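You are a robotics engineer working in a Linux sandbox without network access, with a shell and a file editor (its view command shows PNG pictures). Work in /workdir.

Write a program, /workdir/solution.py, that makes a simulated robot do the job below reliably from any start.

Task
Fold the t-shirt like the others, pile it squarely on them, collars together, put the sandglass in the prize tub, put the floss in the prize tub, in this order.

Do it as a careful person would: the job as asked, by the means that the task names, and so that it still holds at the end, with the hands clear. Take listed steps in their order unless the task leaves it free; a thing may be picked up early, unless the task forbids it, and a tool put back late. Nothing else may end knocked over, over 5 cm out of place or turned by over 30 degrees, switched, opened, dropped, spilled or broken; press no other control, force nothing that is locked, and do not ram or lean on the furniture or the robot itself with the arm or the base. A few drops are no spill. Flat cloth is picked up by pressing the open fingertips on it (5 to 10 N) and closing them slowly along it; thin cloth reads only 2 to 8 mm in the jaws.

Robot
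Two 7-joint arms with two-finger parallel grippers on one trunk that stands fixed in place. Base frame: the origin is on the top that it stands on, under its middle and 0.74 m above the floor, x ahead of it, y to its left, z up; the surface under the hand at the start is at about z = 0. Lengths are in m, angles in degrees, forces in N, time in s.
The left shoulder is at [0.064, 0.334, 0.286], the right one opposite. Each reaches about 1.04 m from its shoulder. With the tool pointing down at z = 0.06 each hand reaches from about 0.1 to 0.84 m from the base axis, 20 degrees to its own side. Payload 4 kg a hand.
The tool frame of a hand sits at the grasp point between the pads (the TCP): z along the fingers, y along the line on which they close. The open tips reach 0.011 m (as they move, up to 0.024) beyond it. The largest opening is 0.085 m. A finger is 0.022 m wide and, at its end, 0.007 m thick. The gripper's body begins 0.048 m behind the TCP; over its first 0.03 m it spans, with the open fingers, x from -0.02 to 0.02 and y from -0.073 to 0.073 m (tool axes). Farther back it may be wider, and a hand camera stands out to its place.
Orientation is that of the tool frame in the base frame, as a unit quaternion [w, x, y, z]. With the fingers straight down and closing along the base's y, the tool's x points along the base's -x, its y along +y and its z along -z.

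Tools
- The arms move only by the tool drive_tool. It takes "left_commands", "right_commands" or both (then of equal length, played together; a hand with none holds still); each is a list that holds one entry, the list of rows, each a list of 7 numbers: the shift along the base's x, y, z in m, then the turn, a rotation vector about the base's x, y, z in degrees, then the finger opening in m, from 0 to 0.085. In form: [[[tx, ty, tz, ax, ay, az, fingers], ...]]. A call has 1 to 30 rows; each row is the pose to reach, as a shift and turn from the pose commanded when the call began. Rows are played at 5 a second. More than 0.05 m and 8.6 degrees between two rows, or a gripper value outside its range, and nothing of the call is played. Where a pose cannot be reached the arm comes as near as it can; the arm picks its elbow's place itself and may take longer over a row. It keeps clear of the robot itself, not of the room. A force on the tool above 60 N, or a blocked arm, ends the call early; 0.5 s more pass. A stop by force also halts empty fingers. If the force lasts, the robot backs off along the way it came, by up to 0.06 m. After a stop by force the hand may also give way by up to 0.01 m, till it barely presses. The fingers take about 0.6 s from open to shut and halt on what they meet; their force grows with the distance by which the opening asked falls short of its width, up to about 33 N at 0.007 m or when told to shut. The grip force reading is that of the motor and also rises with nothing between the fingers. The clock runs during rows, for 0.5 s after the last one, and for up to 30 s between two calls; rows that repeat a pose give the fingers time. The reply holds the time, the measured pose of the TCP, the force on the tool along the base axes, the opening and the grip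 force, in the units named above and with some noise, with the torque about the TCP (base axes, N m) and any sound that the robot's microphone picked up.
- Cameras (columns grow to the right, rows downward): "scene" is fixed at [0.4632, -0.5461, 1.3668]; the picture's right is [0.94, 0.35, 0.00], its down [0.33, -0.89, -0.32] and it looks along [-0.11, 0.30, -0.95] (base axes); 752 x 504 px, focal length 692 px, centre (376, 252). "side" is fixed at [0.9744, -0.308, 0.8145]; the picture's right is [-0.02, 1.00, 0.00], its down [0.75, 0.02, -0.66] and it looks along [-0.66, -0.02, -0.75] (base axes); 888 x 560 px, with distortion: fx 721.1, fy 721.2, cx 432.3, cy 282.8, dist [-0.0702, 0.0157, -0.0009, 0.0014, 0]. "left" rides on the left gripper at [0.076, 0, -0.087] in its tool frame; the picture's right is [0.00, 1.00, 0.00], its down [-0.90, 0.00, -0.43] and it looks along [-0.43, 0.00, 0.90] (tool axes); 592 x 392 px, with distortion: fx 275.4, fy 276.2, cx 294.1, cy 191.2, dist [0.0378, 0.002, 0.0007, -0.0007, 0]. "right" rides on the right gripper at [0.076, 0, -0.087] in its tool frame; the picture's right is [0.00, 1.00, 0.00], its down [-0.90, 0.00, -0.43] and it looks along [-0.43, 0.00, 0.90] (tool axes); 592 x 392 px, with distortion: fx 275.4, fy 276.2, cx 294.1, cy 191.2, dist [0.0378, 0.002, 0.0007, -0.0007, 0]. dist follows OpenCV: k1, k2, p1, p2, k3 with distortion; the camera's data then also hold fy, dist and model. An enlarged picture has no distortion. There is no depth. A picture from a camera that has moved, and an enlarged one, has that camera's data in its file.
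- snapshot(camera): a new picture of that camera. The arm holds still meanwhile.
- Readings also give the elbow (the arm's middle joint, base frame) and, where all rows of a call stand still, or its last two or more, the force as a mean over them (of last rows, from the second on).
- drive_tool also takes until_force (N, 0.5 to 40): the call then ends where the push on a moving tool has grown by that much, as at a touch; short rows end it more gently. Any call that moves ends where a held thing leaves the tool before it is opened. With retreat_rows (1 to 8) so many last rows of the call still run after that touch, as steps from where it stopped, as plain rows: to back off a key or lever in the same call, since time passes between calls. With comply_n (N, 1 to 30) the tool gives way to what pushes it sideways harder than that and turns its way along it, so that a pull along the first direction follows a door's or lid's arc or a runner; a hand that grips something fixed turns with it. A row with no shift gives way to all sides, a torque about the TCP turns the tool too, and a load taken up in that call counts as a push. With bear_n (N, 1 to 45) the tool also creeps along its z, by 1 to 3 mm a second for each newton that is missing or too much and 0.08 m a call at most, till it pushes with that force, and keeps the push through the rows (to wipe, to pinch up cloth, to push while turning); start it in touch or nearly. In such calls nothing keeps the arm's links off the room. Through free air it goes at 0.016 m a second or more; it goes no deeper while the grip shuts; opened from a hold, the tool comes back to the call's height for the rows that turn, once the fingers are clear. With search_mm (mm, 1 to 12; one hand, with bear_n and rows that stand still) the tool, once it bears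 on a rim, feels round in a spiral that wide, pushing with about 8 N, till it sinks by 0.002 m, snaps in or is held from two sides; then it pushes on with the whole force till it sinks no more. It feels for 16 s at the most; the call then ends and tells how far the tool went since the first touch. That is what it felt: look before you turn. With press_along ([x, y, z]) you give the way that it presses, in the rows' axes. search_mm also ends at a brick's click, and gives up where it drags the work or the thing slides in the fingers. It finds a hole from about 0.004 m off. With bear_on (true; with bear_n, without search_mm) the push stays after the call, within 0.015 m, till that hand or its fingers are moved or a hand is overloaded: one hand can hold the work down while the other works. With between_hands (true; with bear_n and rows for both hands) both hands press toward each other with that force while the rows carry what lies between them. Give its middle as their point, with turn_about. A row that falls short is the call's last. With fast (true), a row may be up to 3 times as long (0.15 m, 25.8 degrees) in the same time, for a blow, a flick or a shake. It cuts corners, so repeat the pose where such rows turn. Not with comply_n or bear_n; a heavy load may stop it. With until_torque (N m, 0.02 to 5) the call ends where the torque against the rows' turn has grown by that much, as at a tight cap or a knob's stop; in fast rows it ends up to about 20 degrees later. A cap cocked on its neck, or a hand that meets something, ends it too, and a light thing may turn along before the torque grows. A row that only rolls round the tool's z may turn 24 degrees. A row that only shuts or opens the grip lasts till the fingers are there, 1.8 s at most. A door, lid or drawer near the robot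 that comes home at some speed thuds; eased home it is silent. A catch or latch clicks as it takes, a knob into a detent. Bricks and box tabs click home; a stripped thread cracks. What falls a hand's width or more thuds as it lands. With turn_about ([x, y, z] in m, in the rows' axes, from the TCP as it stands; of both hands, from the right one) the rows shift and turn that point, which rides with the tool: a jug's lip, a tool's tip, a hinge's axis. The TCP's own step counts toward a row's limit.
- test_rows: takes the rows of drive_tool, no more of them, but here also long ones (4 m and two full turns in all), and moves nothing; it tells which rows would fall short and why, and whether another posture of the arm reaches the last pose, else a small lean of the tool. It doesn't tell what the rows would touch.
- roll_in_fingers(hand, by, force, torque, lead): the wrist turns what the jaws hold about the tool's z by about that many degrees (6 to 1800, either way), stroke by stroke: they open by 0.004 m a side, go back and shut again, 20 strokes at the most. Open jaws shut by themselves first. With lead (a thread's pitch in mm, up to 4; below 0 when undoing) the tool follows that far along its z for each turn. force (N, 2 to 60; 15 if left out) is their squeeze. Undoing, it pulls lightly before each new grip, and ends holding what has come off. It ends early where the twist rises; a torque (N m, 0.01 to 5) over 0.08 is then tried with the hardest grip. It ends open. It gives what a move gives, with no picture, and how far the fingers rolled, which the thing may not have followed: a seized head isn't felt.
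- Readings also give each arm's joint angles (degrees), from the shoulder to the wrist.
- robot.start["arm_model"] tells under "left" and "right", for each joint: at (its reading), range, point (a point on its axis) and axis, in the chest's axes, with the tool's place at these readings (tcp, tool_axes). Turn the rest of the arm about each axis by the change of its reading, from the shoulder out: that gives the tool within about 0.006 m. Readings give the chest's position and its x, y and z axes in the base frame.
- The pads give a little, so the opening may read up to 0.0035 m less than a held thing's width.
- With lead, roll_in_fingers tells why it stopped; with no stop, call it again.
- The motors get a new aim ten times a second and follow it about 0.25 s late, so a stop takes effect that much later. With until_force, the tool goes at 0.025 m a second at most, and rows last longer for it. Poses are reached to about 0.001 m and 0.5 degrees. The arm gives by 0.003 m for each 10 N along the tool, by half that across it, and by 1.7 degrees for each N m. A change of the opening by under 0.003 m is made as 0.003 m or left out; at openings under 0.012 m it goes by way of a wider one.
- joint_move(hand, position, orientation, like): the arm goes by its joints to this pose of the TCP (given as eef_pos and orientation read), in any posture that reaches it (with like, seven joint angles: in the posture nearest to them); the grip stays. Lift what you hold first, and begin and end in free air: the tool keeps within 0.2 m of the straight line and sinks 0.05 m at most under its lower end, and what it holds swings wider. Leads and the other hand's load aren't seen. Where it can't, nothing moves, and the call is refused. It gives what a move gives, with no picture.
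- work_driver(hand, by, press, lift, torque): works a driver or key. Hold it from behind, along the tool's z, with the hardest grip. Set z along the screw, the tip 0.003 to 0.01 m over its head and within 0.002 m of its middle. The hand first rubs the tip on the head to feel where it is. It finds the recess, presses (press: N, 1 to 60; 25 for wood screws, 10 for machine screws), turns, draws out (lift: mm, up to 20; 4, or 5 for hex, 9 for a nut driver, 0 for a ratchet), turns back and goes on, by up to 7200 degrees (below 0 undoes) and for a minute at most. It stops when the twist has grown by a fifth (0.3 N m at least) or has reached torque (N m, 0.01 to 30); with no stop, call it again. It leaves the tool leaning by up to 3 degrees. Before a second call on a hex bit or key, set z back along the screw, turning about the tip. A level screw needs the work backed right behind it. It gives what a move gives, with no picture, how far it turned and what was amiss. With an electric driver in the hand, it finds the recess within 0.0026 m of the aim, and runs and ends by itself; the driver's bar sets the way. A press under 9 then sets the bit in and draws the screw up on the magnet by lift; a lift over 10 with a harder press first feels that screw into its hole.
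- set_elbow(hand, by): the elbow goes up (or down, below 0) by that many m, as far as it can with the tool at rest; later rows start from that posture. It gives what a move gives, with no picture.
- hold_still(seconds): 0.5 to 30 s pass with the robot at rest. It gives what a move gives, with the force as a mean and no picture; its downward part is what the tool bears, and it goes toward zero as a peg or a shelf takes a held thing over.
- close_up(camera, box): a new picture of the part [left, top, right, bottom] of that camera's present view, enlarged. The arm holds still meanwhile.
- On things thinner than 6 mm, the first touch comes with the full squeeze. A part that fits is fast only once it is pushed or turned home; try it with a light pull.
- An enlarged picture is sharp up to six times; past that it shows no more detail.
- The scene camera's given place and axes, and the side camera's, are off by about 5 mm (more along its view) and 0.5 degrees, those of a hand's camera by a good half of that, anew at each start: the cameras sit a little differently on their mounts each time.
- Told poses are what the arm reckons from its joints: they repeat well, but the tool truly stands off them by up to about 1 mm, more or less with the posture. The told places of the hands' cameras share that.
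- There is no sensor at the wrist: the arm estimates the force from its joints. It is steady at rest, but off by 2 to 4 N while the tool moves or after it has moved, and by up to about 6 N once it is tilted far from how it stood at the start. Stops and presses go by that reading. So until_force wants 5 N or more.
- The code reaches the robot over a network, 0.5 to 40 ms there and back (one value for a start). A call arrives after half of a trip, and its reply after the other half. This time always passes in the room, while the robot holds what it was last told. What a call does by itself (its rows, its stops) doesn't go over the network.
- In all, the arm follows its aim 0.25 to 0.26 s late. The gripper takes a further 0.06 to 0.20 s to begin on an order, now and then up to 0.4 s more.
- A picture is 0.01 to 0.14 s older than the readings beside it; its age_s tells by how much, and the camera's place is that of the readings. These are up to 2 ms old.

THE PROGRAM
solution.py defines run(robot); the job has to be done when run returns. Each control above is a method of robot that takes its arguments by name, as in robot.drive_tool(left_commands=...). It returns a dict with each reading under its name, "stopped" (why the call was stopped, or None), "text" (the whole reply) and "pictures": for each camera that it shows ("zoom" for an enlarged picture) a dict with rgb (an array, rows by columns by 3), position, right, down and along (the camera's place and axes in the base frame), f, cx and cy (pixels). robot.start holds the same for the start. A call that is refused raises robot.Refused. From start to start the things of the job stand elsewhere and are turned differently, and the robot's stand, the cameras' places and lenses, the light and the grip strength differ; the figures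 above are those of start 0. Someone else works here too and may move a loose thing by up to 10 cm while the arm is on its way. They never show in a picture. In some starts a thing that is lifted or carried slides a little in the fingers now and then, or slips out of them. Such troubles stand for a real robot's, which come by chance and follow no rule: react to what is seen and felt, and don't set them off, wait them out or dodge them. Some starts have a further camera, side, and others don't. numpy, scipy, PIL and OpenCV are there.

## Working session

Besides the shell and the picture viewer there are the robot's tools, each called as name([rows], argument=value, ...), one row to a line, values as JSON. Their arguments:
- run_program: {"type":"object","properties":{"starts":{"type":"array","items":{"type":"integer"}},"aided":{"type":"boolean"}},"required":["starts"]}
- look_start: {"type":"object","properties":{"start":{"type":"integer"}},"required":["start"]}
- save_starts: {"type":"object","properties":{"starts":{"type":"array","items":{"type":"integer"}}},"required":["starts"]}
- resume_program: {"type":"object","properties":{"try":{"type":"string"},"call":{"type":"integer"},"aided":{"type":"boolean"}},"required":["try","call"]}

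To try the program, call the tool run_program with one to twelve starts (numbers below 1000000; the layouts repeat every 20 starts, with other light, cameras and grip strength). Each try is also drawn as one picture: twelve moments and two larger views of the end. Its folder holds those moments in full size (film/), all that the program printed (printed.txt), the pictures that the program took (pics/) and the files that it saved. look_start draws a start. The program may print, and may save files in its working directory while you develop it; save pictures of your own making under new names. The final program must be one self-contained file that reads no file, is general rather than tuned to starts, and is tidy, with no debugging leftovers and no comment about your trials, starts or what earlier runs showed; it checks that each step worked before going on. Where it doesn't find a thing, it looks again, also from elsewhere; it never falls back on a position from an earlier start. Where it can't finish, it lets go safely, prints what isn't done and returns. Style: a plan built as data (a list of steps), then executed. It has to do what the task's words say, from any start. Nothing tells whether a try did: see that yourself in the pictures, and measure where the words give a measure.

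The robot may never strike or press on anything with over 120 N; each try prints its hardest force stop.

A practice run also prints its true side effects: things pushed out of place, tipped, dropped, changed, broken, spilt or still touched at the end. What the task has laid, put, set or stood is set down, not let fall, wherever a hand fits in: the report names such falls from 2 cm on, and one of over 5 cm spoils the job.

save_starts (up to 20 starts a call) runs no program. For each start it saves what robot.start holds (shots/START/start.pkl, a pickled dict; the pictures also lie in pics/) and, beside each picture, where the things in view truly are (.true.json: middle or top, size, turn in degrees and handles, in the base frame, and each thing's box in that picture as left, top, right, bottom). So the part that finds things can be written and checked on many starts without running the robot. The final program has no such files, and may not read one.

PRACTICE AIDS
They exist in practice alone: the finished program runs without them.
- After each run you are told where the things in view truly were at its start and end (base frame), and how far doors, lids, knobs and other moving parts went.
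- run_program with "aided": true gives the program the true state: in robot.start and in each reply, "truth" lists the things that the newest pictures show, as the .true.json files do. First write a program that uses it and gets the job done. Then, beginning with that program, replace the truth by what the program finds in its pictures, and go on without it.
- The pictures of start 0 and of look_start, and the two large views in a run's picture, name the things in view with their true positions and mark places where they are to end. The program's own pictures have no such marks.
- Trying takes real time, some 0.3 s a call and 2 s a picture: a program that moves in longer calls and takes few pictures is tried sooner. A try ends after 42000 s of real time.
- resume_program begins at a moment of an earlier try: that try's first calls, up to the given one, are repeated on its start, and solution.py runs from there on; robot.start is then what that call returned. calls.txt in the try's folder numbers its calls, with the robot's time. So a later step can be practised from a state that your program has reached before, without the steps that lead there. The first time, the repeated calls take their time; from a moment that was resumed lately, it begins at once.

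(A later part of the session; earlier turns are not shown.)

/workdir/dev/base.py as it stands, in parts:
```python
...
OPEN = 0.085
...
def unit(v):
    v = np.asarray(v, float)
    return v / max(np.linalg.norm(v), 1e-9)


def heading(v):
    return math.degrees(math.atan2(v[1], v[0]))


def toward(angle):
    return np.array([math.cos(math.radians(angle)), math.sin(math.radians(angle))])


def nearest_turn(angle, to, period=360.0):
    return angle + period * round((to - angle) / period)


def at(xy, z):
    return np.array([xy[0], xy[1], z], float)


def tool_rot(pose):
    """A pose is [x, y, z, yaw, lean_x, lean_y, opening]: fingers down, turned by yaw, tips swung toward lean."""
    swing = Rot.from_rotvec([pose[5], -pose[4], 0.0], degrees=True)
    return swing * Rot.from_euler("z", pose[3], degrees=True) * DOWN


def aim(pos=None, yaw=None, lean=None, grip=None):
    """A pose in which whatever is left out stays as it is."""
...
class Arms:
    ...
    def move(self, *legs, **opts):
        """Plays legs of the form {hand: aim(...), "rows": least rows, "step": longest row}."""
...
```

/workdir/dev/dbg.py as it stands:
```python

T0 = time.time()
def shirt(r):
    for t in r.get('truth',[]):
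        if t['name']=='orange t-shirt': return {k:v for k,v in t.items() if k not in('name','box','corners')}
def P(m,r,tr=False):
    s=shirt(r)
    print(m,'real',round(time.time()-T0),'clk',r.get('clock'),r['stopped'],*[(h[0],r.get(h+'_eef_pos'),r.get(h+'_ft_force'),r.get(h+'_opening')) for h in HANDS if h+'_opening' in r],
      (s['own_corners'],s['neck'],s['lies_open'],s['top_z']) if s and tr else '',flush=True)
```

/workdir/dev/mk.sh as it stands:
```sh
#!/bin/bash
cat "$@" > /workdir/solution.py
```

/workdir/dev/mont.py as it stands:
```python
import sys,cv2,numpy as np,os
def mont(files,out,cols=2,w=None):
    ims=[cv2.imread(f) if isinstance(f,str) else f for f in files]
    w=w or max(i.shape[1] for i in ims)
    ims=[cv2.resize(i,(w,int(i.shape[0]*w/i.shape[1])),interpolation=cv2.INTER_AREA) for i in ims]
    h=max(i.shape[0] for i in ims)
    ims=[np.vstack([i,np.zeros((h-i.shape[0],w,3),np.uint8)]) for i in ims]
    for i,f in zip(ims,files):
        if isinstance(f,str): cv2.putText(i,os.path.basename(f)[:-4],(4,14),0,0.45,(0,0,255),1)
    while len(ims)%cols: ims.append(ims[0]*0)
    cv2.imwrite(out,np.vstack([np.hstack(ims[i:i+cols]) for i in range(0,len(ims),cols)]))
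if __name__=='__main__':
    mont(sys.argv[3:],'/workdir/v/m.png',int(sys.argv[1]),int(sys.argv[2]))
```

run_program(starts=[0,1,3,7], aided=true)

```text
start 0: the program ran to its end; ended at 19 s after 8 calls; force stops 0; side effects: ps shirt is still touched; picture: runs/005_start0/film.png
truly, at the start (base frame, m): orange t-shirt middle [0.423, -0.061, 0.032], its own corners (two of the hem, then the upper outer ends) [[0.344, -0.065, 0.001], [0.416, -0.057, 0.001], [0.472, -0.159, 0.001], [0.368, 0.016, 0.001]], the middle of its top edge [0.507, -0.083, 0.005], 20% lying open; sandglass middle [0.536, -0.327, 0.041], turned -43.0 degrees; prize tub top [0.384, -0.394, 0.006], turned 111.0 degrees; floss middle [0.582, -0.369, 0.027], turned -43.0 degrees; prize tub middle [0.384, -0.394, 0.019], turned 111.0 degrees; white gift tray middle [0.561, -0.35, 0.006], turned -43.0 degrees
truly, at the end (base frame, m): orange t-shirt middle [0.428, -0.002, 0.521], its own corners (two of the hem, then the upper outer ends) [[0.505, -0.048, 0.307], [0.499, -0.013, 0.461], [0.433, -0.014, 0.783], [0.391, 0.02, 0.318]], the middle of its top edge [0.388, -0.085, 0.55], 10% lying open; sandglass middle [0.536, -0.327, 0.041], turned -43.0 degrees; prize tub top [0.384, -0.394, 0.006], turned 111.0 degrees; floss middle [0.582, -0.369, 0.027], turned -43.0 degrees; prize tub middle [0.384, -0.394, 0.019], turned 111.0 degrees
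start 1798843547.3229384
{'left': array([ 0.456 , -0.0582,  0.3725,  0.    ,  0.    ,  0.    ,  0.085 ]), 'right': array([ 0.4286, -0.6179,  0.2783,  0.    ,  0.    ,  0.    ,  0.085 ])}
down real 26 clk 3.0 None ('l', [0.4653, -0.1458, 0.0297], [0.0, 1.1, 0.2], 0.0409) ('r', [0.4287, -0.6179, 0.2783], [0.1, 0.1, 0.0], 0.0851) 
pinch real 277 clk 10.6 None ('l', [0.4669, -0.1466, 0.0267], [0.5, -0.4, 6.5], 0.0059) ('r', [0.4286, -0.6179, 0.2783], [0.1, -0.1, -0.3], 0.0851) 
up real 363 clk 16.0 None ('l', [0.4181, 0.0004, 0.7759], [1.8, -0.3, 0.6], 0.0059) ('r', [0.3498, -0.3996, 0.4], [0.8, 0.9, -1.1], 0.0851) 
hang real 366 clk None None ([[0.512, -0.045, 0.311], [0.506, -0.004, 0.463], [0.432, -0.014, 0.784], [0.396, 0.02, 0.32]], [0.388, -0.085, 0.551], 0.1, 0.798)
shake real 407 clk 18.5 None ('l', [0.4185, 0.0008, 0.7755], [1.6, 0.0, 1.4], 0.0059) ('r', [0.3498, -0.3998, 0.3996], [0.6, 0.7, -0.8], 0.0851) 
hang real 410 clk None None ([[0.505, -0.048, 0.307], [0.499, -0.013, 0.461], [0.433, -0.014, 0.783], [0.391, 0.02, 0.318]], [0.388, -0.085, 0.55], 0.1, 0.797)

start 1: the program ran to its end; ended at 14 s after 8 calls; force stops 0; side effects: ps shirt is still touched; picture: runs/005_start1/film.png
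truly, at the start (base frame, m): orange t-shirt middle [0.467, 0.021, 0.032], its own corners (two of the hem, then the upper outer ends) [[0.546, 0.025, 0.001], [0.474, 0.017, 0.001], [0.418, 0.119, 0.001], [0.522, -0.056, 0.001]], the middle of its top edge [0.383, 0.043, 0.005], 21% lying open; sandglass middle [0.606, -0.323, 0.041], turned -90.0 degrees; prize tub top [0.454, -0.288, 0.006], turned 106.0 degrees; floss middle [0.605, -0.385, 0.027], turned -90.0 degrees; prize tub middle [0.454, -0.288, 0.019], turned 106.0 degrees; white gift tray middle [0.605, -0.357, 0.006], turned -90.0 degrees
truly, at the end (base frame, m): orange t-shirt middle [0.451, -0.03, 0.574], its own corners (two of the hem, then the upper outer ends) [[0.369, -0.039, 0.36], [0.413, -0.109, 0.515], [0.426, -0.005, 0.76], [0.486, -0.006, 0.377]], the middle of its top edge [0.444, 0.043, 0.599], 11% lying open; sandglass middle [0.606, -0.323, 0.041], turned -90.0 degrees; prize tub top [0.454, -0.288, 0.006], turned 106.0 degrees; floss middle [0.605, -0.385, 0.027], turned -90.0 degrees; prize tub middle [0.454, -0.288, 0.019], turned 106.0 degrees
start 1798843549.153008
{'left': array([ 4.59200000e-01,  2.66000000e-02,  3.70700000e-01,  1.39488966e-25,
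        1.14591483e-01, -1.14591483e-01,  8.50000000e-02]), 'right': array([ 3.88600000e-01, -3.79900000e-01,  3.46900000e-01,  3.60114592e+02,
       -2.29182583e-04,  2.29182583e-01,  8.50000000e-02])}
down real 26 clk 2.6 None ('l', [0.4243, 0.1067, 0.03], [-0.4, 1.4, -0.3], 0.0403) ('r', [0.3886, -0.3799, 0.3468], [0.2, 0.0, 0.0], 0.0851) 
pinch real 236 clk 8.0 None ('l', [0.4249, 0.1048, 0.0266], [-1.4, -0.2, 7.5], 0.0049) ('r', [0.3885, -0.3799, 0.3469], [0.4, 0.0, 0.1], 0.0851) 
up real 303 clk 11.9 None ('l', [0.4194, 0.0019, 0.7767], [2.2, 0.7, 0.4], 0.0049) ('r', [0.3501, -0.4002, 0.4002], [2.3, 1.6, -2.9], 0.0851) 
hang real 305 clk None None ([[0.363, -0.049, 0.369], [0.538, -0.018, 0.529], [0.426, -0.004, 0.76], [0.472, -0.006, 0.378]], [0.444, 0.046, 0.602], 0.11, 0.796)
shake real 346 clk 14.2 None ('l', [0.4194, 0.0011, 0.7767], [2.1, 1.5, -0.2], 0.0049) ('r', [0.3502, -0.3999, 0.4001], [2.2, 1.5, -3.0], 0.0851) 
hang real 348 clk None None ([[0.369, -0.039, 0.36], [0.413, -0.109, 0.515], [0.426, -0.005, 0.76], [0.486, -0.006, 0.377]], [0.444, 0.043, 0.599], 0.11, 0.796)

start 3: the program ran to its end; ended at 19 s after 8 calls; force stops 0; side effects: ps shirt is still touched; picture: runs/005_start3/film.png
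truly, at the start (base frame, m): orange t-shirt middle [0.42, -0.107, 0.035], its own corners (two of the hem, then the upper outer ends) [[0.427, -0.063, 0.001], [0.447, -0.113, 0.002], [0.429, -0.223, 0.001], [0.362, -0.067, 0.001]], the middle of its top edge [0.419, -0.137, 0.056], 19% lying open; sandglass middle [0.579, -0.453, 0.041], turned -84.0 degrees; prize tub top [0.45, -0.384, 0.006], turned -93.0 degrees; floss middle [0.585, -0.515, 0.027], turned -84.0 degrees; prize tub middle [0.45, -0.384, 0.019], turned -93.0 degrees; white gift tray middle [0.582, -0.487, 0.006], turned -84.0 degrees
truly, at the end (base frame, m): orange t-shirt middle [0.426, -0.009, 0.514], its own corners (two of the hem, then the upper outer ends) [[0.474, -0.03, 0.287], [0.387, -0.069, 0.449], [0.438, -0.019, 0.792], [0.412, 0.023, 0.326]], the middle of its top edge [0.484, 0.018, 0.568], 9% lying open; sandglass middle [0.579, -0.453, 0.041], turned -84.0 degrees; prize tub top [0.45, -0.384, 0.006], turned -93.0 degrees; floss middle [0.585, -0.515, 0.027], turned -84.0 degrees; prize tub middle [0.45, -0.384, 0.019], turned -93.0 degrees
start 1798843540.4534616
{'left': array([ 0.4561    , -0.059     ,  0.3738    ,  0.        ,  0.        ,
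        0.11459152,  0.085     ]), 'right': array([ 0.3963, -0.598 ,  0.2849,  0.    ,  0.    ,  0.    ,  0.085 ])}
down real 28 clk 2.9 None ('l', [0.4274, -0.2084, 0.0306], [-0.8, -0.9, -0.9], 0.0409) ('r', [0.3963, -0.598, 0.2849], [0.3, -0.4, 0.1], 0.0851) 
pinch real 277 clk 10.6 None ('l', [0.4299, -0.2085, 0.0272], [-0.4, -0.3, 7.0], 0.0048) ('r', [0.3962, -0.598, 0.2849], [0.2, -0.3, 0.2], 0.0851) 
up real 347 clk 16.2 None ('l', [0.4179, 0.0008, 0.7754], [-0.8, -2.5, 1.0], 0.0045) ('r', [0.3495, -0.3998, 0.4001], [0.9, -0.4, 0.7], 0.0851) 
hang real 349 clk None None ([[0.481, -0.017, 0.297], [0.392, -0.057, 0.449], [0.438, -0.019, 0.793], [0.416, 0.024, 0.329]], [0.485, 0.015, 0.571], 0.11, 0.794)
shake real 376 clk 18.6 None ('l', [0.4175, 0.0005, 0.7747], [-0.3, -2.1, 1.1], 0.0045) ('r', [0.3497, -0.4002, 0.3999], [0.9, -0.2, 0.3], 0.0851) 
hang real 378 clk None None ([[0.474, -0.03, 0.286], [0.387, -0.069, 0.449], [0.438, -0.019, 0.792], [0.412, 0.023, 0.326]], [0.484, 0.018, 0.568], 0.09, 0.794)

start 7: the program ran to its end; ended at 18 s after 8 calls; force stops 0; side effects: ps shirt is still touched; picture: runs/005_start7/film.png
truly, at the start (base frame, m): orange t-shirt middle [0.42, -0.033, 0.035], its own corners (two of the hem, then the upper outer ends) [[0.413, -0.077, 0.001], [0.393, -0.027, 0.002], [0.411, 0.083, 0.001], [0.478, -0.073, 0.001]], the middle of its top edge [0.421, -0.003, 0.056], 18% lying open; sandglass middle [0.539, -0.237, 0.041], turned -90.0 degrees; prize tub top [0.397, -0.289, 0.006], turned 73.0 degrees; floss middle [0.538, -0.299, 0.027], turned -90.0 degrees; prize tub middle [0.397, -0.289, 0.019], turned 73.0 degrees; white gift tray middle [0.539, -0.271, 0.006], turned -90.0 degrees
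truly, at the end (base frame, m): orange t-shirt middle [0.444, -0.03, 0.556], its own corners (two of the hem, then the upper outer ends) [[0.423, -0.01, 0.324], [0.516, -0.009, 0.482], [0.43, -0.008, 0.746], [0.43, -0.066, 0.38]], the middle of its top edge [0.371, -0.016, 0.619], 11% lying open; sandglass middle [0.539, -0.237, 0.041], turned -90.0 degrees; prize tub top [0.397, -0.289, 0.006], turned 73.0 degrees; floss middle [0.538, -0.299, 0.027], turned -90.0 degrees; prize tub middle [0.397, -0.289, 0.019], turned 73.0 degrees
start 1798843541.1070063
{'left': array([5.43600000e-01, 2.09000000e-02, 2.92600000e-01, 1.14591521e-01,
       1.14591406e-01, 1.14591406e-04, 8.50000000e-02]), 'right': array([ 4.83900000e-01, -4.57800000e-01,  3.23500000e-01,  1.14591521e-01,
        1.14591406e-01,  1.14591406e-04,  8.50000000e-02])}
down real 24 clk 2.2 None ('l', [0.412, 0.068, 0.0297], [1.5, 2.2, -1.0], 0.0403) ('r', [0.4839, -0.4578, 0.3236], [-0.2, 0.1, 0.0], 0.0853) 
pinch real 270 clk 9.5 None ('l', [0.4124, 0.0676, 0.0278], [-1.4, 0.3, 7.8], 0.0048) ('r', [0.4839, -0.4578, 0.3236], [-0.2, 0.1, 0.1], 0.0853) 
up real 359 clk 15.5 None ('l', [0.4204, 0.0013, 0.7764], [-1.4, 1.9, -1.4], 0.0044) ('r', [0.3494, -0.4005, 0.3999], [0.9, 0.0, 2.9], 0.0853) 
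hang real 362 clk None None ([[0.43, -0.025, 0.33], [0.518, 0.005, 0.486], [0.431, -0.008, 0.746], [0.443, -0.074, 0.383]], [0.376, -0.029, 0.62], 0.1, 0.796)
shake real 398 clk 17.9 None ('l', [0.4193, 0.0011, 0.7765], [-1.5, 2.7, -0.2], 0.0044) ('r', [0.3495, -0.4005, 0.3998], [1.5, 0.4, 2.8], 0.0853) 
hang real 401 clk None None ([[0.423, -0.01, 0.324], [0.516, -0.009, 0.482], [0.43, -0.008, 0.746], [0.43, -0.066, 0.38]], [0.371, -0.016, 0.619], 0.11, 0.795)
```

```bash
cd /workdir; ls runs/005_start0/pics | tr '\n' ' '; python3 dev/mont.py 4 480 runs/005_start{0,1,3,7}/pics/*side.png runs/005_start{0,1,3,7}/pics/*right.png; python3 - <<'EOF'
import cv2,glob,sys
sys.path.insert(0,'dev')
from mont import mont
ims=[]
for s in (0,1,3,7):
    f=sorted(glob.glob(f'runs/005_start{s}/pics/*right.png'))[-1]
    ims.append(cv2.imread(f)[:300,146:446])
for s in (0,1,3,7):
    f=sorted(glob.glob(f'runs/005_start{s}/pics/*side.png'))[-1]
    ims.append(cv2.imread(f))
mont(ims,'v/m.png',4,400)
EOF
```

```text
000_left.json 000_left.png 000_right.json 000_right.png 000_scene.json 000_scene.png 000_side.json 000_side.png 006_side.json 006_side.png 007_right.json 007_right.png 009_side.json 009_side.png 010_right.json 010_right.png 
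```

View /workdir/v/m.png

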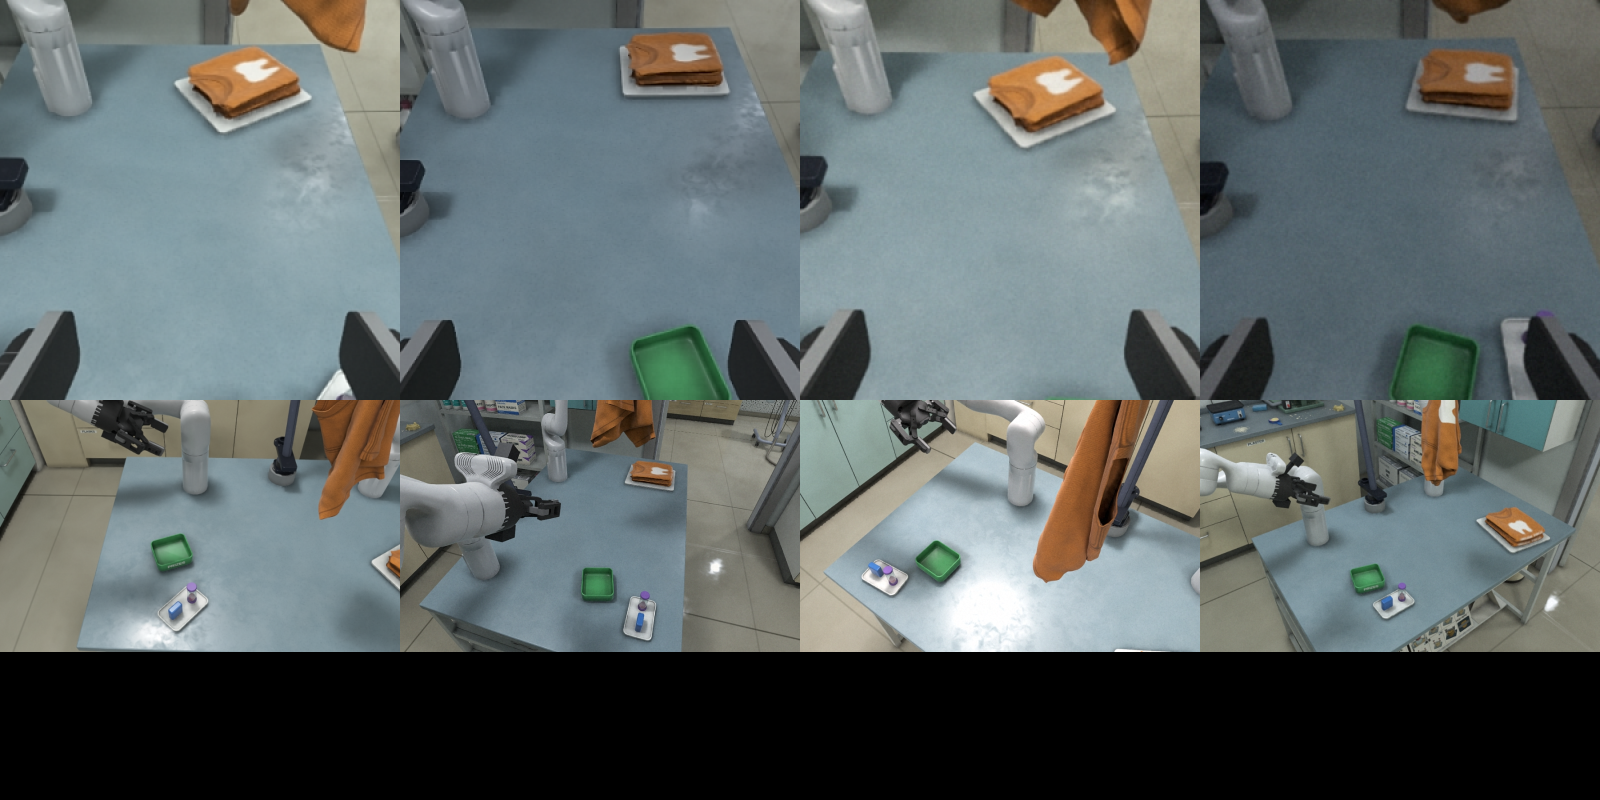

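```bash
cd /workdir; cat >> dev/dbg.py <<'EOF'
import os
START=int(os.getcwd().split('start')[-1].split('_')[0]) if 'start' in os.getcwd() else -1
def truth(r,name):
    for t in r.get('truth',[]):
        if t['name']==name and 'centre' in t: return t
EOF
cat > dev/e4.py <<'EOF'

def pinch(A,targets,mode,w=0.04):
    r=A.move({h:aim(at(p,0.13),y,(0,0),w) for h,(p,y) in targets.items()},{h:aim(at(p,0.06)) for h,(p,y) in targets.items()},
       {h:aim(at(p,0.029 if mode<2 else 0.0245)) for h,(p,y) in targets.items()},fast=True); P('down',r)
    if mode==0:
        r=A.move({h:aim() for h in targets}|{'rows':2},{h:aim(grip=0) for h in targets},bear_n=7)
    elif mode==1:
        r=A.move({h:aim() for h in targets}|{'rows':2},*[{h:aim(at(p+0.0006*(-1)**i,A.pose[h][2]),grip=g) for h,(p,y) in targets.items()} for i,g in enumerate((w*0.75,w*.5,w*.3,0,0))],bear_n=7)
    else:
        r=A.move({h:aim(grip=0) for h in targets})
    P('pinch%d'%mode,r)
def view(A,h,xy,z,yaw=180):
    lean=25.4*toward(yaw+180)
    pose=aim((0,0,0),yaw,lean,OPEN)
    off=tool_rot(pose).apply([0.076,0,-0.087])
    pose[:3]=at(xy,z)-off
    return pose
def run(robot):
    print('start',T0%10000)
    A = Arms(robot)
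    mode=START%3; var=(START//2)%2
    s=shirt(robot.start)
    yc=truth(robot.start,'prize tub')['centre'][1]+0.35
    c=np.array(s['centre'][:2]); oc=np.array(s['own_corners'])[:,:2]
    r=A.move({'left':aim([0.42,0.25,0.35],135),'right':view(A,'right',c+(0.03,0),0.42,225)},fast=True)
    robot.close_up(camera='right',box=[148,60,444,290])
    d=unit(c-oc[2]); p=oc[2]+0.015*d
    r=A.move({'right':aim([0.35,-0.33,0.35])},fast=True)
    yaw=nearest_turn(heading(d),135,180); phi=heading(d)-yaw
    pinch(A,{'left':(p,yaw)},mode)
    yl=(-90-phi)%360
    r=A.move({'left':aim(at(p,0.15))},{'left':aim([0.40,yc-0.1,0.45],yl,15*toward(-60))},{'left':aim([0.40,yc-0.15,0.60],yl,38*toward(-60)),'rows':2},{'left':aim(),'rows':3},
       {'left':aim([0.40,yc-0.15,0.54]),'rows':1},{'left':aim([0.40,yc+0.25,0.16],yl,(0,0)),'step':0.07},{'right':view(A,'right',(0.40,yc-0.06),0.40,270)},fast=True); P('lay1',r,1)
    robot.close_up(camera='right',box=[148,40,444,270])
    r=robot.snapshot(camera='right'); P('',r,1)
    s=shirt(r); oc=np.array(s['own_corners'])[:,:2]
    k=3 if var==0 else 0
    d=unit(np.array(s['neck' if k==3 else 'centre'][:2])-oc[k]); p=oc[k]+0.015*d
    yaw=nearest_turn(heading(d),225,180); phi=heading(d)-yaw
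    pinch(A,{'right':(p,yaw)},mode)
    yr=(90-phi)%360
    half=0.215 if k==3 else 0.225
    r=A.move({'right':aim(at(p,0.16))},{'left':aim([0.35,yc+half,0.42]),'right':aim([0.35,yc-half,0.42],yr),'step':0.08},{'left':aim([0.2,yc+half,0.44]),'right':aim([0.2,yc-half,0.44]),'step':0.06},fast=True); P('stretch',r,1)
    robot.snapshot(camera='side')
    r=A.move({'left':aim([0.18,yc+half,0.38]),'right':aim([0.18,yc-half,0.38])},{'left':aim([0.50,yc+half,0.08]),'right':aim([0.50,yc-half,0.08]),'step':0.07},
       {'left':aim([0.56,yc+half,0.035]),'right':aim([0.56,yc-half,0.035]),'rows':2},{'left':aim(grip=0.04),'right':aim(grip=0.04)},
       {'left':aim([0.56,yc+half,0.15]),'right':aim([0.56,yc-half,0.15])},{'left':aim([0.45,0.4,0.3]),'right':view(A,'right',(0.42,yc),0.62,200)},fast=True); P('lay2',r,1)
    robot.close_up(camera='right',box=[148,60,444,300])
    r=robot.snapshot(camera='right'); P('',r,1)
    robot.snapshot(camera='side')
    robot.snapshot(camera='scene')
    r=robot.hold_still(seconds=2); P('still',r)
    r=robot.hold_still(seconds=2); P('still',r)
EOF
dev/mk.sh dev/base.py dev/dbg.py dev/e4.py
```

```text
(no output)
```

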